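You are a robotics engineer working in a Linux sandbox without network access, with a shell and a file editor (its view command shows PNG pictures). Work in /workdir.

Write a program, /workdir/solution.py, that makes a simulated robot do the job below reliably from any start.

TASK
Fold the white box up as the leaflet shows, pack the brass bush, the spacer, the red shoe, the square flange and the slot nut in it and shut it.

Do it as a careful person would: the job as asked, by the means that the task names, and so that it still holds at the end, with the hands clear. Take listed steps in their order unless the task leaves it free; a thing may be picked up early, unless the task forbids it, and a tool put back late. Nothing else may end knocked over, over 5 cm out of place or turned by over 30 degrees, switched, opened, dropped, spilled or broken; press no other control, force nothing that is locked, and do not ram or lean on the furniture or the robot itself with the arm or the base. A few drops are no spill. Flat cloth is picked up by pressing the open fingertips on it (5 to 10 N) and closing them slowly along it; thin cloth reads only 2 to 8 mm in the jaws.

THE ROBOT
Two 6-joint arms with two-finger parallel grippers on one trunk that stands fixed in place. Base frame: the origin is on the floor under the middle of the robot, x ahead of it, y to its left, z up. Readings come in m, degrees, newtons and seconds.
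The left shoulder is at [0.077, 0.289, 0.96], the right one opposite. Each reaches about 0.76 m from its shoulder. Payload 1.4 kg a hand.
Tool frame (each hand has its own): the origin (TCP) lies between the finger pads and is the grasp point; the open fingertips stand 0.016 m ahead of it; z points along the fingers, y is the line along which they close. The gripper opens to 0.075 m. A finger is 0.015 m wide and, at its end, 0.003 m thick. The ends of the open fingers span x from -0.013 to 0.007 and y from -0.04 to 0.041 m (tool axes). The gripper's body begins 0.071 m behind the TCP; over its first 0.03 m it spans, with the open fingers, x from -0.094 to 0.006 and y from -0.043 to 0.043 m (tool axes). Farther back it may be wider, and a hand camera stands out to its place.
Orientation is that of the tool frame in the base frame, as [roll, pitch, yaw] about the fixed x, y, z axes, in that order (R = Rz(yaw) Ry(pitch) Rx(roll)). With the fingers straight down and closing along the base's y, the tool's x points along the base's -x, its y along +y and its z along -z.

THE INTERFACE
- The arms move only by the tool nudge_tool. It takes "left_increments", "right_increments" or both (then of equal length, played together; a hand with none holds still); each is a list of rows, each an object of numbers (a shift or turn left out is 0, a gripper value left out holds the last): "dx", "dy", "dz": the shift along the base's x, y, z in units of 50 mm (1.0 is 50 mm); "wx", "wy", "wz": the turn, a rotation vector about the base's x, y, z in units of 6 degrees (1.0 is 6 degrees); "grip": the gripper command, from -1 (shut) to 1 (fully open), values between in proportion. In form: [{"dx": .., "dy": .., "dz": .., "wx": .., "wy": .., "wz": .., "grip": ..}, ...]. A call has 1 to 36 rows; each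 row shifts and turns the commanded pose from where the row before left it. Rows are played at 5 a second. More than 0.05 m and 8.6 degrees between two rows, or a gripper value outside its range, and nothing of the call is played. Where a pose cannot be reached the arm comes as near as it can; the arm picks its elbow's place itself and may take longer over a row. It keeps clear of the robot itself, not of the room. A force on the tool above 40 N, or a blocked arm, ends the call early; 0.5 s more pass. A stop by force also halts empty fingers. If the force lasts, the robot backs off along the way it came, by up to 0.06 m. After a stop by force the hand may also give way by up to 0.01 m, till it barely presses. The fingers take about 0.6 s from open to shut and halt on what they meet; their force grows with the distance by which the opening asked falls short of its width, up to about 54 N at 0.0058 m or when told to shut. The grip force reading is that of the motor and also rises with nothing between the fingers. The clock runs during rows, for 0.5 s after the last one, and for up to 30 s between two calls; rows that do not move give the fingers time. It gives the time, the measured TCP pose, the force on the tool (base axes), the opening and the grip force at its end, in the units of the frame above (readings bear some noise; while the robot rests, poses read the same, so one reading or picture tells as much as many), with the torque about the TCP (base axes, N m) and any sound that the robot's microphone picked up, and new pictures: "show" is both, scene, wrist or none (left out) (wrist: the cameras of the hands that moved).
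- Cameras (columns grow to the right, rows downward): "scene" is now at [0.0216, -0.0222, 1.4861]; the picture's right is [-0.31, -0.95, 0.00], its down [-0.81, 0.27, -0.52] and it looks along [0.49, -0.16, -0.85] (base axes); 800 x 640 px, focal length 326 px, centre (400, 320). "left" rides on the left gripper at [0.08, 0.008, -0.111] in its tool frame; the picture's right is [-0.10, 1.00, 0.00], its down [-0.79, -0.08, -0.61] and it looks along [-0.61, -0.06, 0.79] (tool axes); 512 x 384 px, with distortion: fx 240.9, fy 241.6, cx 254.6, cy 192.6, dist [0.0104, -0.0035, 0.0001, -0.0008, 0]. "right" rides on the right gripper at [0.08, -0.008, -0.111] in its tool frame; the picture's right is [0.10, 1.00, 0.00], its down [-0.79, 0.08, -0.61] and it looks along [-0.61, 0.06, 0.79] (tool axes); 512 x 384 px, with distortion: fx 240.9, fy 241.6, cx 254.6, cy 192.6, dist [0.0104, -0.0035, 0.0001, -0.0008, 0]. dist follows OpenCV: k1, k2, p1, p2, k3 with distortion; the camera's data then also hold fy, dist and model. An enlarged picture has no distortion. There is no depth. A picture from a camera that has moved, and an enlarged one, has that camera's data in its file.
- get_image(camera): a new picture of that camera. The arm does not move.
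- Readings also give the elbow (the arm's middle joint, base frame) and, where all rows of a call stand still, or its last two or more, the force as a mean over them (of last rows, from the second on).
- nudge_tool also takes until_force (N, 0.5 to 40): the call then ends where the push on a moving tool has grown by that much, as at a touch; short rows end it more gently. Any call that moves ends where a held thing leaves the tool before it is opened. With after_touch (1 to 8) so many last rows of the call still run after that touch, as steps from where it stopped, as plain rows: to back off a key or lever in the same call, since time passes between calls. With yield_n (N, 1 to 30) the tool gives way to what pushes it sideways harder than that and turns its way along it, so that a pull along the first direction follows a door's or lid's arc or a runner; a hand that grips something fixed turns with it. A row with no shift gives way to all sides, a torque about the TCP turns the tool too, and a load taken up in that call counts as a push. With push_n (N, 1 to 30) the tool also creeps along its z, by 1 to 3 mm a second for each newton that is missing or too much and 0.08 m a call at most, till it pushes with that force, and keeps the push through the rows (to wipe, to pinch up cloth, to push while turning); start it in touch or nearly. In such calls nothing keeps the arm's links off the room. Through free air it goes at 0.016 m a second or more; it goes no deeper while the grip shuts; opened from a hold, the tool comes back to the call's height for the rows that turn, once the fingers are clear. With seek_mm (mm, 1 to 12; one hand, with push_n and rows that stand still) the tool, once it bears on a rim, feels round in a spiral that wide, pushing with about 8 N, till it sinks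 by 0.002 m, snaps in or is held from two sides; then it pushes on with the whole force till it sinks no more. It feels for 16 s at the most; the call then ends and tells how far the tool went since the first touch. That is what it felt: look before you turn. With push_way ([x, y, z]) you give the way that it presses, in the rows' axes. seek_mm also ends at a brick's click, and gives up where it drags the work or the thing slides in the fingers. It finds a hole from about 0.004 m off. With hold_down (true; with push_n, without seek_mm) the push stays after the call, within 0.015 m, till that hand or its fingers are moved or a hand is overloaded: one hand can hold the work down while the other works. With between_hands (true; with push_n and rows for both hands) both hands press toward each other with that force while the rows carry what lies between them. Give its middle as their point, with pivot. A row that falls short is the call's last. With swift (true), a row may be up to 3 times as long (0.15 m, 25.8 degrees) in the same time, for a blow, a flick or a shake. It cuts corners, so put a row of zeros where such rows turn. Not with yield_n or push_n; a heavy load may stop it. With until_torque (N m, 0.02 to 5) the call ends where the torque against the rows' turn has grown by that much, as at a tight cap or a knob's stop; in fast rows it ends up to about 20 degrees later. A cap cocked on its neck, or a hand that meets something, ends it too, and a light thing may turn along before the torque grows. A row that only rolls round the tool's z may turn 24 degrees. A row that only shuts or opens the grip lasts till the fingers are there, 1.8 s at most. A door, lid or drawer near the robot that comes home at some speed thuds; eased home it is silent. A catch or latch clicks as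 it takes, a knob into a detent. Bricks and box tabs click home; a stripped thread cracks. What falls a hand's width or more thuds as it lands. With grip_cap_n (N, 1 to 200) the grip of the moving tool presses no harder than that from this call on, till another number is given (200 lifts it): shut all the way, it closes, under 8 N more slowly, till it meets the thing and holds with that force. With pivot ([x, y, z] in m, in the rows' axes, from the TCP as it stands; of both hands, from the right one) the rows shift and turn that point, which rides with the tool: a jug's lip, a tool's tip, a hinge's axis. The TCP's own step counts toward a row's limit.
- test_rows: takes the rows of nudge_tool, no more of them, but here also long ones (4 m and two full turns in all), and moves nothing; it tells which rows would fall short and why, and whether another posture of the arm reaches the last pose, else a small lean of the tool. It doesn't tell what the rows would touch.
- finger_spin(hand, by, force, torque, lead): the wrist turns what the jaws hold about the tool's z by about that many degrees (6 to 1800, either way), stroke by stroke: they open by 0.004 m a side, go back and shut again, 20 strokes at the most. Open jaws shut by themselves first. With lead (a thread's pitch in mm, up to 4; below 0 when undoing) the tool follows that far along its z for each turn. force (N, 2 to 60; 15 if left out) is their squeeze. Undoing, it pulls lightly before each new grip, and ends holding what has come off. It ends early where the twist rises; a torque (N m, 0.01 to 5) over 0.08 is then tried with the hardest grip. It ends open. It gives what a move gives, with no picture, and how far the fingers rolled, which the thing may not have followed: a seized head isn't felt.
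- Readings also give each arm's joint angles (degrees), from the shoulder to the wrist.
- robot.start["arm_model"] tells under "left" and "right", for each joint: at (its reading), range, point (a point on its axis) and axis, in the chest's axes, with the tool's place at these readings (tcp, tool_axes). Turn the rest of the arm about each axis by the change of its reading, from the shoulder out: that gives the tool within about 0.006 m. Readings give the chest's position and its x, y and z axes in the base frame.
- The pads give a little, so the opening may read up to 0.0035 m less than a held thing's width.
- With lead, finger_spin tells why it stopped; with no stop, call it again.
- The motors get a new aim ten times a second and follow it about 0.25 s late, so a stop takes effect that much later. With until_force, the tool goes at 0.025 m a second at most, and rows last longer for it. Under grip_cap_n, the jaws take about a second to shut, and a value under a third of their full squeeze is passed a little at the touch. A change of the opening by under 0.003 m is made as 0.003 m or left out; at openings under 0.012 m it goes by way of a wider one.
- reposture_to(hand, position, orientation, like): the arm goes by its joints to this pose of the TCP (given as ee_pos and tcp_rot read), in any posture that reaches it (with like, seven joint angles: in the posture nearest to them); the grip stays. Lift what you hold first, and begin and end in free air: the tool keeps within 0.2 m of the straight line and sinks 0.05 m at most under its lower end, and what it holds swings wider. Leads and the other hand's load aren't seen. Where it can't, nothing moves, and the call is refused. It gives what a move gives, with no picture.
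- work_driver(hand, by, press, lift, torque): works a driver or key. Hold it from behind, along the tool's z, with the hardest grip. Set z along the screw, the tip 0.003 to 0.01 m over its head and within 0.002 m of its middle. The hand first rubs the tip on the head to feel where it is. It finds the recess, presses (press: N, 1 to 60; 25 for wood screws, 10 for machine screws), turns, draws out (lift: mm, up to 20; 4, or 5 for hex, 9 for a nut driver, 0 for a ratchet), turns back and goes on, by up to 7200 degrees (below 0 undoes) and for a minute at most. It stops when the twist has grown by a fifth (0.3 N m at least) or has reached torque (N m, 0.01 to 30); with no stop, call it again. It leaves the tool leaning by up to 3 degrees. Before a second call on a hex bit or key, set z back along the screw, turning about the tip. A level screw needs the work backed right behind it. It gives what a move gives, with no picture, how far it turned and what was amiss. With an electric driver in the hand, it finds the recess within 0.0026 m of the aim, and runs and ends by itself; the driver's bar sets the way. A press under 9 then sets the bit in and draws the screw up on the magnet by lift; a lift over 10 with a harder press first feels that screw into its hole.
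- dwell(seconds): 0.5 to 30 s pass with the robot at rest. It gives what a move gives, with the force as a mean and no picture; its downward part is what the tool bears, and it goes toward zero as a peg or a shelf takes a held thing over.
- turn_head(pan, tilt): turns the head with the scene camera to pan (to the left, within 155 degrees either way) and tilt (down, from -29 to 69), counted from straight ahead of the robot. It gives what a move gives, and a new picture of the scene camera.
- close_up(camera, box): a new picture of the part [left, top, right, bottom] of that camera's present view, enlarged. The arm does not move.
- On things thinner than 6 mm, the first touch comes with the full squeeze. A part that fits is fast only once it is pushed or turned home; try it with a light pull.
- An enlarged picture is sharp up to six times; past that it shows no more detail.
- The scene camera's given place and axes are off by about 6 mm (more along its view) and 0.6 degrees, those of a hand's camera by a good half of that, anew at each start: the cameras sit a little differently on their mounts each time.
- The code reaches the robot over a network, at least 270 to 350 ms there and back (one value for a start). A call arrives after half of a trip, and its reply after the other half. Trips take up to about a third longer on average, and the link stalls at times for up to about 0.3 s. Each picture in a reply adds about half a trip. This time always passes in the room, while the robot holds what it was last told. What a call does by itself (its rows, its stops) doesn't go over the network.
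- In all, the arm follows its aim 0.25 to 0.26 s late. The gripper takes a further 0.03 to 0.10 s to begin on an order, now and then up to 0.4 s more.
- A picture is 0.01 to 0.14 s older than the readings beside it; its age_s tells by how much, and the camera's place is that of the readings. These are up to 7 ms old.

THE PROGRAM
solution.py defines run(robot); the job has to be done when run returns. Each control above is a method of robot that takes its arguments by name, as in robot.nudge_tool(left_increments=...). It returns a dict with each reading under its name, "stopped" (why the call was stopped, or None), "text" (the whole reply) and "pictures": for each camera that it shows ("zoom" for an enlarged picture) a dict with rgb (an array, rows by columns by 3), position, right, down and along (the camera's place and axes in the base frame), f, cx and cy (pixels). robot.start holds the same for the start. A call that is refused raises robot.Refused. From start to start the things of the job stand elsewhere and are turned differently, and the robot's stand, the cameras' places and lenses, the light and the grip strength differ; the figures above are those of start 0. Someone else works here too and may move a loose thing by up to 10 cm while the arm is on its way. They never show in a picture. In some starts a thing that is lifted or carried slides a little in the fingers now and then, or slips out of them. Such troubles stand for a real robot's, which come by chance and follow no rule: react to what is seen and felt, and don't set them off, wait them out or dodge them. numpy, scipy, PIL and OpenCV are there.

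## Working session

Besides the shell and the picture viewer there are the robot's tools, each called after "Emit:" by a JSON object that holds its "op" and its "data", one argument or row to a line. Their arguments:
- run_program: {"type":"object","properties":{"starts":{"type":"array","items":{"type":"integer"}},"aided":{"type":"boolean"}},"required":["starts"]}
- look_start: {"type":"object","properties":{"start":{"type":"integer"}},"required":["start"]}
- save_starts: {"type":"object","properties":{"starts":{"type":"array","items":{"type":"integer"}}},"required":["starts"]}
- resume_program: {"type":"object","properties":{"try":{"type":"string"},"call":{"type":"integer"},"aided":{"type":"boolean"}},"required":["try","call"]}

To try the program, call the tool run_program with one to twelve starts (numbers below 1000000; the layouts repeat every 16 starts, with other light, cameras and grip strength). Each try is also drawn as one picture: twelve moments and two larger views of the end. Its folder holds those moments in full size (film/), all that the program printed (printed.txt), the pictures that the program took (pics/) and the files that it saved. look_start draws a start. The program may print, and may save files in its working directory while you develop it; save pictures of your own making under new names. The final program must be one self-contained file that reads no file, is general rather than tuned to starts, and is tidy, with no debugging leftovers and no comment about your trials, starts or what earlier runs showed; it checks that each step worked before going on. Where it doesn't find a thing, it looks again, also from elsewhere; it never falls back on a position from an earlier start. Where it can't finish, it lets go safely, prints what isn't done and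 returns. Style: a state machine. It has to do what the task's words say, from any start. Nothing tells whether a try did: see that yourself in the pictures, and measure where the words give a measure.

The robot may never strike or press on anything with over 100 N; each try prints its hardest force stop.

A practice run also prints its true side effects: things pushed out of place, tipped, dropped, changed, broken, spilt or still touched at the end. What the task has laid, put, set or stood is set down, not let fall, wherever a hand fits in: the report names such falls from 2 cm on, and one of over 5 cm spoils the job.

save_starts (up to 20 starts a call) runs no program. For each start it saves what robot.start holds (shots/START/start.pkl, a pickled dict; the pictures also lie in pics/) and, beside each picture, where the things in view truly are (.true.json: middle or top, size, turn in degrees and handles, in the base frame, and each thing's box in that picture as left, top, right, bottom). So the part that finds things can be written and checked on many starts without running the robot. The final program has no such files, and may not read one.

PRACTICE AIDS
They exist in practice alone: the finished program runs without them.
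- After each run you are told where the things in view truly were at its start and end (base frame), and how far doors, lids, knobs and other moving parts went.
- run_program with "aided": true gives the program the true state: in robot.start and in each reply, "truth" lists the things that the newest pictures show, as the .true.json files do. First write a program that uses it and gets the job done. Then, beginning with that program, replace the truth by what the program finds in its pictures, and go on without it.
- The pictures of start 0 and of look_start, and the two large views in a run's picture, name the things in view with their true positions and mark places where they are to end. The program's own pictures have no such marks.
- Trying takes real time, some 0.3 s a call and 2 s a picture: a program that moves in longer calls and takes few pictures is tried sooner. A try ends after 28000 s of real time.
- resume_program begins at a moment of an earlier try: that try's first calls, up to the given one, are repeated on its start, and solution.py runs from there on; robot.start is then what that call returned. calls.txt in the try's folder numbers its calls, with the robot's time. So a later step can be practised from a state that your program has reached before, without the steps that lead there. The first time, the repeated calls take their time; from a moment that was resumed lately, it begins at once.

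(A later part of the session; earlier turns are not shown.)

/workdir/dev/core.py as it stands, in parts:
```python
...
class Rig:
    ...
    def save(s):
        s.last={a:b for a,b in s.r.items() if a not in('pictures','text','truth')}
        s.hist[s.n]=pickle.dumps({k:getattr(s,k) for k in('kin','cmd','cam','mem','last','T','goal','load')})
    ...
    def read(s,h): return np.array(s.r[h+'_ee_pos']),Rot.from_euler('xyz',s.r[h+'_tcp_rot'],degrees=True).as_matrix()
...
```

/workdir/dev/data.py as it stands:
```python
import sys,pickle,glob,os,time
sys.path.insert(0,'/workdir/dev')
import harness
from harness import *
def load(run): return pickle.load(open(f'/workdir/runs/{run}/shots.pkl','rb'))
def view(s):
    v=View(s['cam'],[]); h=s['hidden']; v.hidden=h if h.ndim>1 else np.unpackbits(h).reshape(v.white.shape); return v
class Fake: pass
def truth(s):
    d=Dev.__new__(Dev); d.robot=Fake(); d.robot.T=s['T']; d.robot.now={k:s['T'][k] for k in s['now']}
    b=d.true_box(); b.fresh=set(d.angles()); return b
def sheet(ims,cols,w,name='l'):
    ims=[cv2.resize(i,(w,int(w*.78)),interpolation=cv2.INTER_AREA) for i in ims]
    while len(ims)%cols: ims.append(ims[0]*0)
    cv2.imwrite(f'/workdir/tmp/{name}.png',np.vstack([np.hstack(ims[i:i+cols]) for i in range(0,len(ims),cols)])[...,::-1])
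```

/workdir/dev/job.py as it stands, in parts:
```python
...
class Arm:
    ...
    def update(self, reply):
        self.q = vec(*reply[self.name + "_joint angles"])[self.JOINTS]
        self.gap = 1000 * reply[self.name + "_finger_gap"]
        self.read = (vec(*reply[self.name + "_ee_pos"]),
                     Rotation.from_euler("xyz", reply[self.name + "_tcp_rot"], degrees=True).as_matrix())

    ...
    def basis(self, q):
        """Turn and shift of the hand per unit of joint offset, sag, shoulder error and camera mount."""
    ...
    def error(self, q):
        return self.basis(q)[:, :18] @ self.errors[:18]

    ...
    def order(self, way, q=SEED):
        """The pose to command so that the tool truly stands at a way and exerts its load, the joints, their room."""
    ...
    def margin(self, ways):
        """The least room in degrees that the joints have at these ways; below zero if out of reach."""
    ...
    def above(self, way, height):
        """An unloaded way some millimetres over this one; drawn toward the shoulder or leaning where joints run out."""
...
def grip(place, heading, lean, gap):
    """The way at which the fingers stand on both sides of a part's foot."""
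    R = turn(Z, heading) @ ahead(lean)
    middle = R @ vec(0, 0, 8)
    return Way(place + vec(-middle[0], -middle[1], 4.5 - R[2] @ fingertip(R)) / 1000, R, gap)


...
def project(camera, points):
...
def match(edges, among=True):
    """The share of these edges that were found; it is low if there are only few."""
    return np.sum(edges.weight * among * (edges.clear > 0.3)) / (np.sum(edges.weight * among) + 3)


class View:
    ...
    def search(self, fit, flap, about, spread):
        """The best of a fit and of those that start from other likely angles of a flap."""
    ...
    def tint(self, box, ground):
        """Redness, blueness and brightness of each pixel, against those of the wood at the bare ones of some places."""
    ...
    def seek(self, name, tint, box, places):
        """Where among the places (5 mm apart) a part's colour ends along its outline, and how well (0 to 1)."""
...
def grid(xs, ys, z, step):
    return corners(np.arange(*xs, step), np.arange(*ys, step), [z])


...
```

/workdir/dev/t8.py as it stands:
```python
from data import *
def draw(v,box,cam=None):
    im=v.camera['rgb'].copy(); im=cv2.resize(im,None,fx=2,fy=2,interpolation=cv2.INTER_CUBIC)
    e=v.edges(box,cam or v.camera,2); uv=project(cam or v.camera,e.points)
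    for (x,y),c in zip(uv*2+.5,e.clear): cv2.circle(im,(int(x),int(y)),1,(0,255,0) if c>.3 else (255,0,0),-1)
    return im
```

View /workdir/tmp/l.png

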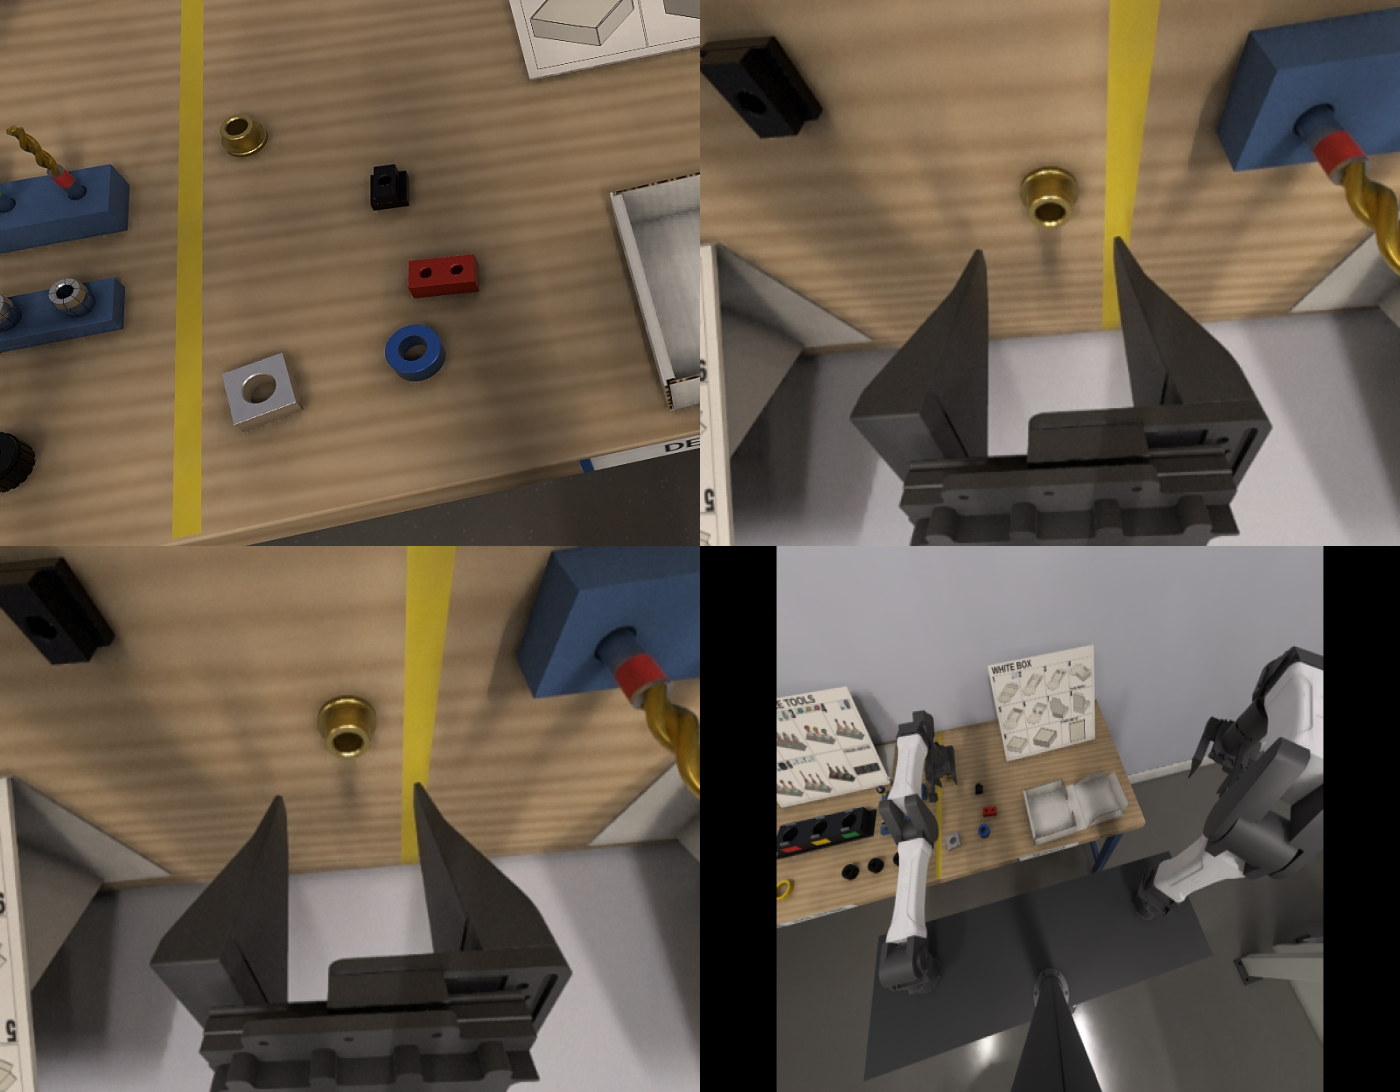

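```bash
cd /workdir/dev; cat >> t8.py <<'E'
def state(run,n):
    saves=pickle.load(open(f'/workdir/runs/{run}/saves.pkl','rb')); n=max(k for k in saves if k<=n)
    j=Job.__new__(Job); j.__dict__.update(pickle.loads(saves[n][1])); return j
E
python3 - <<'E'
from t8 import *
j=state('120_start37',433); a=j.left; print(j.parts['brass bush'],j.table,a.range.T,a.trim*1000)
A=np.concatenate([l[0] for l in a.lessons]); C=np.linalg.inv(A.T@A+np.eye(24)); print(len(a.lessons),a.errors)
for name,lean in(('brass bush',21),('brass bush',35),('slot nut',21),('spacer',21)):
    w=grip(j.parts[name].p,0,lean,60); q=a.order(w)[1]; B=a.basis(q)[:,:18]
    print(name,lean,q,'err',a.error(q)[3:]*1000,'sigma',np.sqrt(np.diag(B@C[:18,:18]@B.T))[3:]*1000, a.margin([w]),a.order(a.above(w,70))[1])
S=load('120_start37')
for s in S:
  if s['kind']=='left' and s['n']>400:
    v=view(s); b=j.parts['brass bush'].p; o=[]
    for dz in (-.02,0,.01,.02,.03,.04):
        g=grid((b[0]-.1,b[0]+.1),b[1]+vec(-.1,.1),j.table+dz,.01); pl=grid(b[0]+vec(-.06,.06),b[1]+vec(-.04,.04),j.table+dz,.005)
        sp,sc=v.seek('brass bush',v.tint(j.box,g),j.box,pl); o.append((dz,round(sc,2),*((sp.p-b)*1000).round()[:2].astype(int).tolist()))
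    print(s['n'],s['cam']['position']*1000,o)
Cl=pickle.load(open('/workdir/runs/120_start37/calls.pkl','rb'))
for n in range(431,440):
    k,arg,t=Cl[n]; print(n+1,k,[[round(r[x],2) for x in('dx','dz','wy')] for r in arg.get('left_increments',[])][-8:],re.findall(r'left_(?:ee_pos|joint angles|ft_force).*',t))
E
```

```text
Spot(p=array([0.7, 0.3, 0.7]), yaw=np.float64(0.0)) 0.74 [[-148.  -88.    2.  -88.    2. -118.]
 [ 173.  118.  175.   88.  178.  118.]] [-1.7  0.7 -0.6]
14 [-0.2  0.2  0.5  2.8 -0.1 -0.5  0.   0.1  0.1  0.4  0.5  0.   0.1 -1.3  0.1  2.7 -0.3 -0.5 -0.2 -0.4  0.1  1.2  0.  -0.6]
brass bush 21 [ 1.7 75.8 32.2 45.7 90.5  2.2] err [ 4.2  1.5 -9.6] sigma [1.7 1.6 2.6] 12.220427486703855 [ 1.7 68.5 31.  54.3 90.5  2.2]
brass bush 35 [ 1.9 58.1 72.1  9.5 90.9  2.2] err [  5.    1.5 -14.9] sigma [1.4 1.6 2.2] 52.082108812792015 [ 1.8 51.5 67.5 20.6 90.9  2.2]
slot nut 21 [16.1 54.2 74.7 25.4 95.4 15.7] err [  4.6   7.6 -10.2] sigma [1.1 1.2 1.4] 54.71979435147341 [16.  48.3 68.9 37.1 95.4 15.7]
spacer 21 [ 25.1  28.3 122.6   4.6  98.4  24.3] err [  5.1  11.  -10.6] sigma [1.3 0.8 0.9] 52.44064721442861 [ 25.   18.1 117.4  19.9  98.4  24.3]
402 [528.3 292.6 906.6] [(-0.02, np.float64(0.1), -5, 30), (0, np.float64(0.27), 60, -14), (0.01, np.float64(0.28), 50, 7), (0.02, np.float64(0.82), 57, -2), (0.03, np.float64(0.79), 44, -1), (0.04, np.float64(0.81), 32, -1)]
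410 [526.9 294.6 906.6] [(-0.02, np.float64(0.25), 59, 12), (0, np.float64(0.66), 54, -3), (0.01, np.float64(0.87), 42, -2), (0.02, np.float64(0.82), 32, -1), (0.03, np.float64(0.8), 21, 0), (0.04, np.float64(0.48), 12, 0)]
418 [526.9 292.9 905.1] [(-0.02, np.float64(0.29), 50, -19), (0, np.float64(0.76), 48, -3), (0.01, np.float64(0.83), 36, -1), (0.02, np.float64(0.84), 27, -1), (0.03, np.float64(0.66), 16, 0), (0.04, np.float64(0.44), 7, 0)]
426 [525.6 295.  905.7] [(-0.02, np.float64(0.53), 55, -3), (0, np.float64(0.84), 38, -1), (0.01, np.float64(0.8), 29, 0), (0.02, np.float64(0.86), 18, 0), (0.03, np.float64(0.52), 9, 1), (0.04, np.float64(0.4), 0, 1)]
434 [525.6 295.8 906. ] [(-0.02, np.float64(0.52), 45, -4), (0, np.float64(0.82), 29, -2), (0.01, np.float64(0.87), 21, 0), (0.02, np.float64(0.74), 11, 0), (0.03, np.float64(0.48), 3, 1), (0.04, np.float64(0.38), -6, 1)]
447 [524.2 296.6 905.3] [(-0.02, np.float64(0.74), 32, -3), (0, np.float64(0.83), 16, -1), (0.01, np.float64(0.82), 6, 0), (0.02, np.float64(0.52), -1, 1), (0.03, np.float64(0.4), -9, 1), (0.04, np.float64(0.34), -17, 2)]
432 close_up [] []
433 nudge_tool [[0.38, -0.22, -0.07], [0.24, 0.0, -0.07], [0.24, 0.0, -0.07], [0.18, -0.5, -0.05], [0.18, -0.5, -0.05], [0.18, -0.5, -0.05], [0.0, 0.0, 0.0], [0.0, 0.0, 0.0]] ['left_ee_pos: [0.6423, 0.2834, 0.8412]', 'left_ft_force: [-7.0, 0.3, 0.8]', 'left_joint angles: [1.6, 67.1, 0.0, 33.5, 53.0, 89.8, 0.5]']
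434 get_image [] []
435 nudge_tool [[0.23, -0.06, -0.37], [0.22, -0.06, -0.37], [0.22, -0.06, -0.37], [-0.02, -0.28, 0.15], [-0.02, -0.28, 0.15], [0.0, 0.0, 0.0], [0.0, 0.0, 0.0]] ['left_ee_pos: [0.6679, 0.281, 0.796]', 'left_ft_force: [1.2, 0.2, -1.4]', 'left_joint angles: [1.7, 74.8, 0.0, 29.7, 45.7, 89.8, 0.5]']
436 nudge_tool [] ['left_ee_pos: [0.6679, 0.281, 0.7958]', 'left_ft_force: [2.6, 1.2, -0.4]', 'left_joint angles: [1.7, 74.8, 0.0, 29.7, 45.7, 89.8, 0.5]']
437 nudge_tool [[-0.03, -0.01, 0.0], [0.0, 0.0, 0.0], [0.0, 0.0, 0.0]] ['left_ee_pos: [0.663, 0.2812, 0.7883]', 'left_ft_force: [2.3, 0.1, -2.6]', 'left_joint angles: [1.7, 75.2, 0.0, 30.2, 46.2, 89.8, 0.5]']
438 nudge_tool [] ['left_ee_pos: [0.6621, 0.2812, 0.7909]', 'left_ft_force: [6.5, 0.0, -1.0]', 'left_joint angles: [1.7, 73.6, 0.0, 32.8, 44.9, 89.8, 0.5]']
439 nudge_tool [[-0.03, -0.01, -0.0], [0.0, 0.0, 0.0], [0.0, 0.0, 0.0]] ['left_ee_pos: [0.6608, 0.2822, 0.7905]', 'left_ft_force: [7.6, -0.1, -1.1]', 'left_joint angles: [1.6, 72.7, 0.0, 34.7, 43.7, 89.8, 0.5]']
440 nudge_tool [[-0.16, 0.55, 0.0], [-0.16, 0.55, 0.0], [-0.16, 0.55, 0.0]] ['left_ee_pos: [0.6407, 0.2829, 0.8764]', 'left_ft_force: [7.7, -0.3, 0.5]', 'left_joint angles: [1.6, 59.6, 0.0, 41.2, 49.4, 89.8, 0.5]']
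```

```bash
cd /workdir/dev; python3 - <<'E'
from t8 import *
S=load('120_start37'); Cl=pickle.load(open('/workdir/runs/120_start37/calls.pkl','rb')); ims=[]
np.set_printoptions(precision=3)
for s in S:
  if s['kind']=='left' and s['n']>400:
    c=s['cam']; t=Cl[s['n']-2][2]
    print(s['n'],c['along'],c.get('age_s'),project(c,vec(.668,.283,.75)).round(),re.findall(r'left_(?:ee_pos|joint angles|ft_force|torque): (.*)',t),s['T']['brass bush']['centre'],s['T']['brass bush'].get('box'))
    ims.append(c['rgb'])
sheet(ims,3,420)
print(Cl[434][2][900:])
E
```

```text
402 [ 0.855 -0.084 -0.512] 0.088 [256. 116.] ['[0.6462, 0.2799, 0.8428]', '[-6.6, 0.1, 0.5]', '[0.02, -0.07, -0.02]', '[1.9, 68.8, 0.0, 30.1, 54.2, 90.0, 0.8]'] [0.66, 0.283, 0.75] None
410 [ 0.854 -0.083 -0.513] 0.065 [254. 118.] ['[0.6446, 0.2823, 0.8424]', '[-6.8, -1.1, -0.7]', '[0.0, -0.04, 0.0]', '[1.7, 68.0, 0.0, 31.6, 53.7, 89.9, 0.7]'] [0.66, 0.283, 0.75] None
418 [ 0.854 -0.086 -0.513] 0.074 [256. 119.] ['[0.6442, 0.28, 0.8409]', '[-6.7, 0.1, -0.7]', '[-0.03, -0.03, 0.02]', '[1.9, 67.9, 0.0, 32.2, 53.3, 89.9, 0.8]'] [0.66, 0.283, 0.75] None
426 [ 0.851 -0.085 -0.518] 0.086 [254. 122.] ['[0.6428, 0.282, 0.841]', '[-5.6, 0.3, 0.6]', '[0.02, -0.07, -0.01]', '[1.7, 67.6, 0.0, 32.6, 53.4, 89.9, 0.5]'] [0.66, 0.283, 0.75] None
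434 [ 0.854 -0.084 -0.514] 0.079 [253. 120.] ['[0.6423, 0.2834, 0.8412]', '[-7.0, 0.3, 0.8]', '[-0.02, -0.05, 0.0]', '[1.6, 67.1, 0.0, 33.5, 53.0, 89.8, 0.5]'] [0.66, 0.283, 0.75] None
447 [ 0.854 -0.086 -0.513] 0.068 [252. 122.] ['[0.641, 0.2839, 0.8397]', '[-5.9, 0.6, -0.5]', '[0.0, -0.02, 0.01]', '[1.5, 66.3, 0.0, 35.6, 51.7, 89.8, 0.4]'] [0.66, 0.283, 0.75] None
ow 7 (left hand): the force on the tool passed its limit at 40 N (the readings are from after the stop); the commanded pose is now the measured one
```

View /workdir/tmp/l.png

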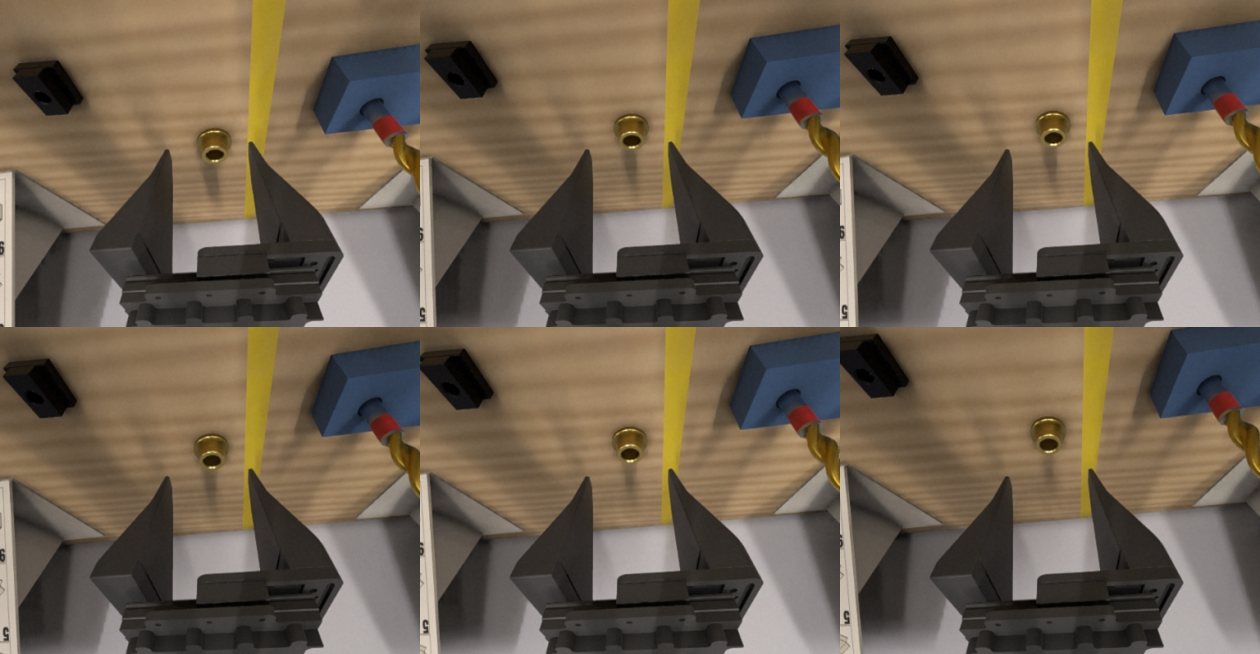

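```bash
cd /workdir/dev; python3 - <<'E'
from t8 import *
for d in sorted(glob.glob('/workdir/runs/11[4-7]*')+glob.glob('/workdir/runs/120*')):
    try: Cl=pickle.load(open(d+'/calls.pkl','rb')); L=open(d+'/log.txt').read().split('\n')
    except Exception: continue
    if not L[0].startswith('== survey 0'): continue
    low=[]
    for l in L:
        m=re.match(r'(\d+) (brass bush|spacer|red shoe|square flange|slot nut|by [lr]|hand [lr]) (.*)',l)
        if not m: continue
        n=int(m[1]); cam=Cl[n-1][1].get('camera')
        q=eval(re.search(cam+r'_joint angles: (.*)',Cl[n-2][2])[1])
        if q[3]<52: print(d[-11:],n,cam[0],q[1],q[3],q[4],m[2],m[3][:70])
    e=[(min(eval(x)[3] for x in re.findall(r'_joint angles: (.*)',t)),n) for n,(k,a,t) in enumerate(Cl) if '_joint angles' in t]
    print(d[-11:],'min elbow',sorted(e)[:4])
E
```

```text
115_start16 min elbow [(94.9, 1), (94.9, 2), (95.1, 0)]
115_start17 min elbow [(94.7, 1), (94.7, 2), (95.3, 0)]
115_start18 min elbow [(86.2, 0), (94.9, 1), (94.9, 2)]
115_start19 min elbow [(88.9, 0), (94.9, 1), (94.9, 2)]
115_start20 min elbow [(89.0, 0), (95.0, 1), (95.0, 2)]
115_start21 min elbow [(80.3, 0), (94.8, 1), (94.8, 2)]
115_start22 min elbow [(82.3, 0), (95.3, 1), (95.3, 2)]
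115_start23 min elbow [(85.5, 0), (94.5, 1), (94.5, 2)]
/116_start1 26 l 66.8 35.9 50.3 spacer [0.81] [ 1.  -0.   0.8] 0
/116_start1 28 l 68.2 42.6 42.1 spacer [0.89] [ 0.3 -0.7  0.7] 0
/116_start1 41 l 63.7 39.3 76.0 slot nut [0.92] [ 0.6  2.  -1.4] 2
/116_start1 43 l 65.6 45.4 67.3 slot nut [0.82] [ 0.2  1.3 -1.2] 1
/116_start1 56 l 59.8 47.1 58.7 square flange [1.0] [0.3 0.2 0.2] -1
/116_start1 71 r 68.3 32.7 60.0 brass bush [0.94] [ 6.9 -0.3  4.6] 0
/116_start1 73 r 71.3 35.4 54.2 brass bush [0.8] [ 6.1 -0.2  5. ] 0
/116_start1 308 l 66.6 38.9 52.6 by l [ 436.2 -138.4] -1.8 [0.82] box[5 5 1] 1  | 
/116_start1 662 l 65.9 35.6 83.0 square flange [1.0] [ 1.9 -1.3 -0.3] 0
/116_start1 664 l 68.8 39.5 76.3 square flange [1.0] [ 2.4 -1.2 -0.3] 0
/116_start1 min elbow [(27.7, 75), (32.7, 69), (34.0, 625), (35.2, 623)]
/116_start7 464 l 57.9 50.3 68.9 red shoe [1.0] [ 2.4 -0.9  0.2] 0
/116_start7 min elbow [(31.4, 454), (32.4, 457), (34.3, 456), (35.1, 455)]
117_start32 18 l 54.8 50.0 45.0 hand l [ 0.2 -0.2  0.2] [-0.1  0.4  0.1] 0.98
117_start32 41 l 69.9 36.8 33.8 slot nut [0.77] [-1.1  1.8 -1.3] 0
117_start32 43 l 78.3 29.5 32.5 slot nut [0.72] [-0.4  2.  -0.4] 1
117_start32 56 l 65.4 37.3 54.9 red shoe [0.93] [ 0.7  0.9 -0.5] 0
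117_start32 58 l 72.5 33.6 51.5 red shoe [0.9] [ 1.8  0.6 -0. ] 0
117_start32 222 l 65.3 40.5 49.1 by l [ 450.4 -140.3] -0.9 [0.81] box[4 0 1] 1  | 
117_start32 430 l 66.8 36.6 50.2 brass bush [0.73] [ 0.8 -1.6  1.3] 0
117_start32 432 l 74.6 30.1 48.7 brass bush [0.67] [ 0.7 -2.5  1.9] 0
117_start32 445 r 66.9 34.8 50.7 spacer [0.7] [0.3 1.5 0.9] 0
117_start32 447 r 75.6 26.8 49.5 spacer [0.67] [0.4 2.1 1.4] 0
117_start32 460 l 65.4 37.1 70.5 red shoe [0.9] [2.2 0.  0.1] -2
117_start32 462 l 73.2 31.4 69.4 red shoe [0.86] [ 3.8 -0.4  0.3] 0
117_start32 475 r 62.3 41.5 60.1 square flange [1.0] [0.2 2.3 0.3] 0
117_start32 477 r 65.5 45.2 53.6 square flange [1.0] [-1.   2.4 -0.7] 0
117_start32 490 r 65.3 40.3 40.6 slot nut [0.99] [-0.1  0.6  0.5] 1
117_start32 492 r 68.1 44.1 34.6 slot nut [0.93] [ 0.7 -0.5 -0.4] 1
117_start32 505 l 66.0 31.3 70.1 by l [ 454.9 -131.8] -1.3 [0.95] box[4 2 1] 0  | 
117_start32 min elbow [(23.6, 435), (23.8, 223), (25.9, 76), (26.3, 44)]
117_start38 244 l 63.7 40.7 57.1 by l [ 434.7 -109.2] 1.0 [0.77]   | 
117_start38 min elbow [(33.8, 489), (34.2, 492), (34.3, 491), (35.2, 245)]
117_start40 28 l 74.9 29.8 28.2 spacer [1.0] [3.1 4.  2.7] 0
117_start40 30 l 78.6 31.5 22.8 spacer [0.97] [2.8 3.9 3.4] 0
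117_start40 163 l 68.2 32.5 63.0 by l [ 419.2 -108.6] -0.0 [0.78] box[10 -7  1] 1  | 
117_start40 min elbow [(25.5, 32), (28.4, 164), (29.8, 26), (31.5, 28)]
117_start41 17 l 59.3 41.7 57.1 hand l [ 0.1 -0.4  0.1] [-2.7  0.   0.1] 0.99
117_start41 67 l 58.7 50.1 65.1 by l [ 401.  -111.3] -25.3 [0.96] box[ 9 -7  2] -1  | 
117_start41 210 l 69.0 34.3 54.6 by l [ 450.6 -121.1] 1.7 [0.8] box[-1 -9  1] -1  | 
117_start41 299 l 64.2 35.5 69.3 by l [ 451.6 -121.3] 1.5 [0.89] box[-2 -8  1] -0  | 
117_start41 434 l 72.0 31.6 49.8 brass bush [0.78] [ 3.3 -2.7  0.6] 0
117_start41 436 l 75.7 33.5 43.7 brass bush [0.51] [ 2.8 -2.4  0.5] 0
117_start41 494 r 66.4 34.6 60.1 slot nut [0.98] [0.4 0.4 0.4] 0
117_start41 496 r 71.8 34.1 55.6 slot nut [0.99] [-0.1  1.3  0.1] 1
117_start41 min elbow [(20.6, 289), (21.3, 288), (21.5, 472), (27.9, 211)]
120_start34 41 l 67.5 32.9 80.9 square flange [0.98] [ 1.  -0.1 -0.2] 0
120_start34 43 l 67.2 43.1 70.7 square flange [0.98] [ 0.7  1.1 -1.2] 0
120_start34 56 l 65.7 41.6 40.1 spacer [0.97] [ 1.6 -0.2  1.5] 0
120_start34 58 l 68.3 45.9 33.3 spacer [0.93] [ 0.5 -1.   1.3] 0
120_start34 155 r 57.0 51.9 68.1 by r [ 449.9 -114.1] 1.9 [0.98] box[ 3 -7  1] 0  | 
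120_start34 162 r 56.9 51.7 67.7 by r [ 452.4 -112.7] 1.8 [0.97] box[ 3 -8  1] 0  | 
120_start34 min elbow [(28.5, 163), (29.2, 162), (30.0, 79), (31.1, 156)]
120_start35 43 l 68.1 33.0 50.2 red shoe [1.0] [3.1 1.8 0.7] 0
120_start35 45 l 69.8 38.7 43.3 red shoe [1.0] [2.7 2.2 0.4] 0
120_start35 222 l 59.8 48.1 53.4 by l [ 424.5 -112.4] 1.0 [0.79] box[-2 -3  1] 0  | 
120_start35 564 l 68.5 36.4 41.5 slot nut [0.97] [2.7 0.2 1.6] 0
120_start35 566 l 71.6 38.9 36.1 slot nut [0.83] [2.3 0.6 1.3] 1
120_start35 min elbow [(27.0, 527), (27.7, 530), (29.9, 529), (31.2, 528)]
120_start36 267 l 66.2 39.0 60.8 by l [ 401.8 -109.5] -3.2 [0.81] box[ 4 -7  1] 0  | 
120_start36 min elbow [(36.0, 268), (37.4, 314), (39.0, 265), (41.8, 298)]
120_start37 434 l 67.1 33.5 53.0 brass bush [0.82] [23.9 -1.2  5. ] 0
120_start37 447 l 66.3 35.6 51.7 brass bush [0.83] [11.3 -0.3  5. ] 0
120_start37 min elbow [(29.5, 402), (29.7, 434), (29.7, 435), (29.7, 447)]
```

```bash
cd /workdir; ls runs/120_start37/film; python3 -c "
from PIL import Image
im=Image.open('runs/120_start37/film.png'); print(im.size); w,h=im.size; im.crop((0,int(h*.55),w,h)).save('tmp/l.png')"; sed -n '400,403p;433,436p' runs/120_start37/calls.txt | cut -c1-250; python3 - <<'E'
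import pickle
Cl=pickle.load(open('/workdir/runs/120_start37/calls.pkl','rb'))
import re
for n in range(399,450):
    k,a,t=Cl[n]
    if 'left_increments' in a: print(n+1,len(a['left_increments']),re.findall(r'(?:time_s|left_ee_pos|left_joint angles|left_ft_force): (.*)',t))
E
```

```text
00_0s.png
01_33s.png
02_79s.png
03_127s.png
04_192s.png
05_268s.png
06_371s.png
07_514s.png
08_714s.png
09_835s.png
10_986s.png
11_1107s.png
(1280, 1000)
400 1000.0 s close_up
401 1006.8 s nudge_tool
402 1007.1 s get_image
403 1008.9 s nudge_tool
433 1076.6 s nudge_tool
434 1077.0 s get_image
435 1079.6 s nudge_tool
436 1080.8 s nudge_tool
401 21 ['1006.8', '[0.6462, 0.2799, 0.8428]', '[-6.6, 0.1, 0.5]', '[1.9, 68.8, 0.0, 30.1, 54.2, 90.0, 0.8]']
403 3 ['1008.9', '[0.6424, 0.2811, 0.8382]', '[6.7, -0.7, -1.0]', '[1.8, 69.5, 0.0, 29.5, 55.5, 90.0, 0.7]']
404 2 ['1010.2', '[0.6345, 0.2814, 0.885]', '[1.4, -0.8, 0.5]', '[1.8, 63.4, 0.0, 31.1, 58.5, 90.0, 0.8]']
405 18 ['1014.8', '[0.2496, 0.5173, 1.0291]', '[1.4, 1.5, 0.7]', '[-48.5, -3.3, 0.0, 96.3, 68.2, 89.8, -3.0]']
409 21 ['1023.7', '[0.6446, 0.2823, 0.8424]', '[-6.8, -1.1, -0.7]', '[1.7, 68.0, 0.0, 31.6, 53.7, 89.9, 0.7]']
411 3 ['1025.8', '[0.6426, 0.2818, 0.8405]', '[1.1, -0.2, 0.2]', '[1.7, 68.1, 0.0, 31.8, 54.0, 89.9, 0.7]']
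412 2 ['1027.0', '[0.6325, 0.2826, 0.881]', '[-3.6, 0.9, -0.9]', '[1.7, 62.8, 0.0, 33.0, 57.7, 89.9, 0.7]']
413 18 ['1031.5', '[0.2516, 0.5194, 1.0278]', '[1.5, 1.6, 1.0]', '[-48.6, -2.6, 0.0, 95.9, 68.1, 89.7, -3.0]']
417 21 ['1041.3', '[0.6442, 0.28, 0.8409]', '[-6.7, 0.1, -0.7]', '[1.9, 67.9, 0.0, 32.2, 53.3, 89.9, 0.8]']
419 3 ['1043.3', '[0.6442, 0.2807, 0.8407]', '[-1.4, 0.5, -0.3]', '[1.8, 68.0, 0.0, 32.1, 53.4, 89.9, 0.7]']
420 2 ['1044.6', '[0.6311, 0.2834, 0.8802]', '[7.0, -0.6, 0.9]', '[1.5, 63.2, 0.0, 32.2, 58.5, 89.8, 0.7]']
421 18 ['1049.2', '[0.2512, 0.5184, 1.0294]', '[0.5, 0.7, 2.2]', '[-48.4, -3.0, 0.0, 96.0, 68.1, 89.8, -3.1]']
425 21 ['1058.8', '[0.6428, 0.282, 0.841]', '[-5.6, 0.3, 0.6]', '[1.7, 67.6, 0.0, 32.6, 53.4, 89.9, 0.5]']
427 3 ['1060.9', '[0.6425, 0.282, 0.8405]', '[2.8, -0.3, -0.3]', '[1.7, 67.8, 0.0, 32.4, 53.6, 89.9, 0.5]']
428 2 ['1062.2', '[0.631, 0.2826, 0.8804]', '[-5.0, 0.2, -0.6]', '[1.7, 62.4, 0.0, 33.9, 57.4, 89.9, 0.5]']
429 18 ['1066.9', '[0.2491, 0.518, 1.0267]', '[2.3, 2.5, 1.5]', '[-48.7, -2.9, 0.0, 96.4, 68.1, 89.7, -3.2]']
433 21 ['1076.6', '[0.6423, 0.2834, 0.8412]', '[-7.0, 0.3, 0.8]', '[1.6, 67.1, 0.0, 33.5, 53.0, 89.8, 0.5]']
435 7 ['1079.6', '[0.6679, 0.281, 0.796]', '[1.2, 0.2, -1.4]', '[1.7, 74.8, 0.0, 29.7, 45.7, 89.8, 0.5]']
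437 3 ['1082.2', '[0.663, 0.2812, 0.7883]', '[2.3, 0.1, -2.6]', '[1.7, 75.2, 0.0, 30.2, 46.2, 89.8, 0.5]']
439 3 ['1084.9', '[0.6608, 0.2822, 0.7905]', '[7.6, -0.1, -1.1]', '[1.6, 72.7, 0.0, 34.7, 43.7, 89.8, 0.5]']
440 3 ['1086.4', '[0.6407, 0.2829, 0.8764]', '[7.7, -0.3, 0.5]', '[1.6, 59.6, 0.0, 41.2, 49.4, 89.8, 0.5]']
441 18 ['1091.0', '[0.2519, 0.5181, 1.0321]', '[1.4, 1.3, 1.3]', '[-48.3, -3.7, 0.0, 96.1, 67.8, 89.6, -3.1]']
446 21 ['1102.1', '[0.641, 0.2839, 0.8397]', '[-5.9, 0.6, -0.5]', '[1.5, 66.3, 0.0, 35.6, 51.7, 89.8, 0.4]']
448 7 ['1105.2', '[0.6375, 0.2841, 0.7728]', '[5.2, 0.0, -1.7]', '[1.6, 76.4, 0.0, 29.7, 52.0, 90.2, 0.5]']
```

View /workdir/tmp/l.png

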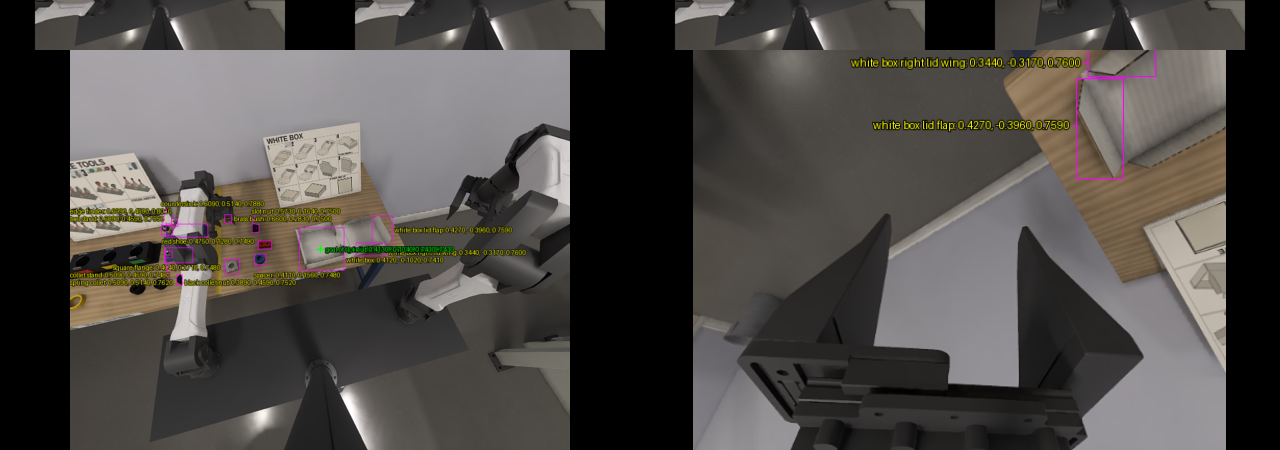

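```bash
cd /workdir; sed -n '/== fold_lid_flaps 363/,/== inspect 439/p' runs/120_start35/log.txt | grep -v "^==\|1159" | cut -c1-130 | head -42
```

```text
365 by r [ 426.  -113.7] 1.5 [0.97] box[ 2 -1  2] 1  | 
366 touch:1055 r [-129 -220    0] [ -55 -220    5] g74.5 F [  2  -3 -13] ft21 box[ 2 -1  2] 1   
367 curl:1133 r [-131 -220   -2] [ -57 -220    3] g74.2 F [ -2   0 -20] ft28 box[ 2 -1  2] 1   
369 curl:1141 r [-128 -220   -1] [ -59 -220    2] g68.8/0 F [0 0 1] ft10 box[ 0 -1  2] -0   STOP:row 4 (right hand): the force on 
SETBACK a move was stopped (stopped in row 4 (right hand): the force on the tool passed its limit at 40 N (the readings are from a
370 let_go:1331 r [-128 -220    0] [ -53 -219    3] g74.9 F [ 0 -1 -2] ft6 box[ 0 -1  2] 1   
373 anchor right [-2.6  0.1 -3.3 -0.1 -0.9  0.6] [ 0.9 -0.1 -0.4  0.1 -0.1  0.3] 1.0
374 locate [ 425.6 -114.2] 1.3 [0.95] box[ 0 -1  2] 1  | 
378 by r [ 424.8 -114. ] 1.5 [0.97] box[ 1 -1  2] 1  | 
379 touch:1055 r [-129 -220    0] [ -55 -221    5] g74.9 F [  2  -3 -12] ft15 box[ 1 -1  2] 1   
380 curl:1133 r [-130 -220    0] [ -55 -220    5] g74.5 F [ -1  -1 -21] ft21 box[ 1 -1  2] 1   
381 curl:1141 r [-124 -220    0] [ -61 -220    3] g63.0/11 F [  0  -1 -19] ft20 box[-1 -1  2] -0   
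382 curl:1153 r [ -65 -220    4] [-110 -220   31] g52.6/0 F [  2   1 -13] ft12 box[-1 -1  2] -0 nW=5  
385 by r [ 424.1 -115.3] 1.0 [0.94] box[0 0 2] -0  | 
386 touch:1055 r [-128 -220   -1] [ -54 -220    5] g74.9 F [ 2 -3 -9] ft14 box[0 0 2] -0   
387 curl:1133 r [-129 -221   -1] [ -54 -220    4] g74.5 F [ -1  -1 -20] ft22 box[0 0 2] -0   
388 curl:1141 r [-125 -220    0] [ -59 -220    2] g65.9/13 F [ -1   0 -16] ft18 box[-2 -1  2] -0   
389 curl:1153 r [ -63 -219    5] [-100 -219   34] g47.5/0 F [  2   0 -14] ft11 box[-2 -1  2] -0 nW=12  
392 by r [ 421.6 -114.7] 0.8 [0.94] box[ 0 -1  2] 0  | 
393 touch:1055 r [-129 -219   -3] [ -54 -219    2] g74.5 F [ 0 -1 -2] ft1 box[ 0 -1  2] 0   
394 touch:1055 r [-128 -220   -3] [ -54 -219    2] g74.5 F [ 1 -2 -7] ft6 box[ 0 -1  2] 0   
395 touch:1055 r [-129 -220   -3] [ -54 -220    2] g74.5 F [  2  -3 -11] ft11 box[ 0 -1  2] 0   
396 curl:1133 r [-127 -220   -3] [ -52 -219    2] g74.9 F [ -3   1 -13] ft16 box[ 0 -1  2] 0   
397 curl:1141 r [-127 -220   -2] [ -53 -220    2] g73.4/12 F [ -1   0 -15] ft21 box[ 0 -1  2] 0   
398 curl:1153 r [ -58 -220    6] [ -92 -220   36] g45.4/0 F [  1   0 -15] ft13 box[0 0 2] 0 nW=16  
401 by r [ 420.5 -114. ] 0.6 [0.96] box[ 1 -1  2] 0  | 
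402 touch:1055 r [-126 -220   -3] [ -51 -220    2] g74.9 F [ 0  0 -2] ft2 box[ 1 -1  2] 0   
403 touch:1055 r [-126 -220   -3] [ -51 -220    2] g74.5 F [ 1 -2 -7] ft9 box[ 1 -1  2] 0   
404 touch:1055 r [-126 -220   -3] [ -52 -220    2] g74.5 F [  2  -3 -11] ft14 box[ 1 -1  2] 0   
405 curl:1133 r [-124 -221   -3] [ -49 -221    3] g74.9 F [ -3   1 -13] ft15 box[ 1 -1  2] 0   
406 curl:1141 r [-125 -221   -1] [ -51 -222    2] g73.8/13 F [ -1   1 -14] ft21 box[ 0 -1  2] 0   
407 curl:1153 r [ -57 -220    7] [ -77 -220   25] g27.0/0 F [  3   0 -16] ft16 box[ 0 -1  2] -1   
410 by r [ 419.4 -113.5] 0.2 [0.95] box[ 1 -1  2] -0  | 
411 touch:1055 r [-127 -219   -5] [ -53 -219    2] g74.9 F [ 1 -1 -4] ft2 box[ 1 -1  2] -0   
412 touch:1055 r [-127 -220   -5] [ -52 -220    3] g74.9 F [ 2 -2 -8] ft6 box[ 1 -1  2] -0   
413 touch:1055 r [-127 -220   -5] [ -52 -220    2] g74.9 F [  3  -4 -13] ft13 box[ 1 -1  2] -0   
414 curl:1133 r [-125 -221   -5] [ -50 -221    3] g74.9 F [ -3   1 -12] ft13 box[ 1 -1  2] -0   
415 curl:1141 r [-123 -220   -4] [ -53 -220    2] g70.2/6 F [ -1   0 -16] ft20 box[ 1 -1  2] -0   
416 curl:1153 r [ -60 -220    7] [ -79 -220   25] g25.9/0 F [  4   0 -15] ft13 box[2 0 2] -0 nW=32  
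419 by r [ 420.6 -113.4] 0.2 [0.95] box[ 1 -1  2] -0  | 
420 touch:1055 r [-120 -220    0] [ -45 -220    8] g74.9 F [  5  -7 -24] ft21 box[ 1 -1  2] -0   
421 curl:1133 r [-122 -221   -2] [ -48 -221    6] g74.5 F [  0  -3 -27] ft27 box[ 1 -1  2] -0   
```

```bash
cd /workdir; for r in 120_start35 120_start37 117_start40; do grep "roll_front:15[12][0-9]\|roll_front:14[0-9][0-9]\|roll_front:15[0-9][0-9]" runs/$r/log.txt | cut -c1-150 | head -8; echo; done; grep "roll_front:152[56]" runs/120_start36/log.txt | cut -c1-120 | tail -7; grep -A1 "== inspect" runs/120_start36/log.txt | tail -7| cut -c1-150
```

```text
282 roll_front:1514 l [-2 88 33] [-1 34 84] g74.9 F [  1 -10  -2] ft6 box[0 1 2] -0 tilt1 back=1 front=81 fF=88 nF=88 near=84  
283 roll_front:1519 l [-1 86 34] [-1 55 63] g42.8/2 F [ 0 -6  0] ft2  top=61 front=85 fF=89 nF=89  
286 roll_front:1520 l [-2 53 13] [-2 82 13] g28.4/4 F [ 0 -3 -6] ft10  inner=53 front=90 top=98 back=0 nF=90 far=90  STOP:row 10 (left hand): the held
289 roll_front:1522 l [-1 57 10] [-1 82 10] g25.2/3 F [0 0 0] ft1  inner=59 near=90  STOP:row 2 (left hand): the held thing left the tool; the comman 
290 roll_front:1525 l [-1 73 13] [-1 81 14] g8.6/37 F [ 0  0 -1] ft7 box[0 1 2] -0 tilt1 inner=110 top=70  
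291 roll_front:1526 l [ 1 73 12] [ 1 82 12] g8.6/37 F [  0  -1 -10] ft12    
292 roll_front:1525 l [-1 73 14] [-1 81 15] g8.6/58 F [0 0 1] ft2  top=70 near=90  
293 roll_front:1526 l [ 0 72 12] [ 0 82 12] g9.4/8 F [ 0  0 -9] ft10  inner=100 front=90 top=81 click, click 

243 roll_front:1514 l [-1 87 31] [-2 32 82] g75.0 F [ 0 -6  2] ft6 box[-6  1  2] -0 top=64 front=81 fF=89 nF=89 near=88  
244 roll_front:1519 l [-1 81 34] [-1 51 64] g42.8/1 F [0 0 3] ft4 box[-6  1  1] -0 top=61 front=90 fF=98 nF=90  
245 roll_front:1520 l [-2 81 14] [-2 52 15] g28.5/2 F [ 0 -3 -7] ft8 box[-6  1  1] -0 inner=52 top=98 fF=92 far=90  
246 roll_front:1522 l [ 0 57 14] [ 0 81 14] g23.8/7 F [ 0 -1 -5] ft4 box[-6  1  1] -0 inner=59 top=98 fF=90  
247 roll_front:1525 l [-1 72 14] [-1 80 14] g8.5/57 F [ 1  0 -1] ft3 box[-6  1  1] -0 inner=108 top=72 far=88  
248 roll_front:1526 l [ 1 72 10] [ 1 81 10] g9.5/6 F [ 0  0 -7] ft9 box[-6  1  1] -0 inner=99 front=90 top=81 nF=90 click, click 
249 roll_front:1533 l [ 0 66 21] [ 0 91 21] g24.5/0 F [0 1 4] ft2 box[-6  1  1] -0 inner=97  

223 roll_front:1500 l [-2 85 31] [-2 30 83] g75.0 F [ 0 -5  2] ft6 box[11 -5  2] -0 top=65 front=83 nF=89 fF=91  
224 roll_front:1505 l [-2 80 37] [-1 49 67] g43.5/0 F [ 0 -2  1] ft4 box[11 -5  1] -0 top=63 front=90 nF=94 fF=98  
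225 roll_front:1506 l [-1 52 16] [-1 81 16] g28.5/3 F [  1  -4 -12] ft10 box[11 -5  1] -0 inner=51 top=99 fF=92 nF=92 far=91  
228 roll_front:1508 l [-1 56 12] [-1 80 12] g24.8/2 F [ 0  0 -2] ft7 box[11 -5  1] -0 inner=58 fF=90 nF=90 near=91  STOP:row 2 (left hand): the held t
229 roll_front:1511 l [-1 72 13] [-1 80 14] g8.7/28 F [0 1 2] ft2 box[11 -5  1] -0 inner=110 top=70 near=89  
230 roll_front:1512 l [ 1 72 14] [ 1 80 14] g8.7/29 F [  0   0 -11] ft15 box[11 -5  1] -0   
231 roll_front:1511 l [ 0 72 13] [ 0 80 13] g8.5/54 F [0 1 2] ft2 box[11 -5  2] -0   
232 roll_front:1512 l [ 2 73  9] [ 2 82  9] g9.4/6 F [-1  0 -6] ft9 box[11 -5  1] -0 inner=98 front=90 top=82 click, click 

467 roll_front:1526 l [ 2 70 13] [ 2 79 13] g9.0/10 F [ 0  0 -8] ft9 box[ 5 -8  1] -1 inner=120 top=60  
488 roll_front:1525 l [ 0 70 12] [ 0 78 12] g8.3/40 F [0 1 3] ft5 box[ 4 -8  2] -1 tilt1 inner=122 front=91 top=57 far=8
489 roll_front:1526 l [ 1 70 11] [ 1 79 11] g8.5/41 F [ 0  1 -5] ft12 box[ 4 -8  1] -1 inner=121 top=58  
490 roll_front:1525 l [-1 70 13] [-1 78 13] g8.3/60 F [0 1 3] ft6 box[ 4 -8  1] -1 inner=123 top=56  
491 roll_front:1526 l [ 1 70 13] [ 1 79 13] g9.2/6 F [ 0  1 -8] ft9 box[ 4 -8  1] -1 inner=120 top=60  
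492 roll_front:1525 l [-2 74 12] g8.0/60 F [0 1 6] ft5 box[ 4 -8  2] -1 inner=123 top=57  
493 roll_front:1526 l [ 0 70 13] [ 0 79 13] g9.0/10 F [ 0  1 -6] ft11 box[ 4 -8  1] -1 inner=120 top=60  
417 anchor left [-1.3 -2.4 -5.1  0.1 -0.1  0.5] [ 0.4  0.1 -0.1  0.3 -0.2  0.4] 1.2
--
== inspect 445 1093.8
447 anchor left [ 2.  -0.  -1.2  0.3  0.1  0.2] [ 0.5  0.5 -0.8  0.2  0.1  0.2] 1.1
--
== inspect 471 1158.3
474 locate [ 403.1 -114.1] -2.3 [0.98] box[ 5 -6  1] -1  | 
```

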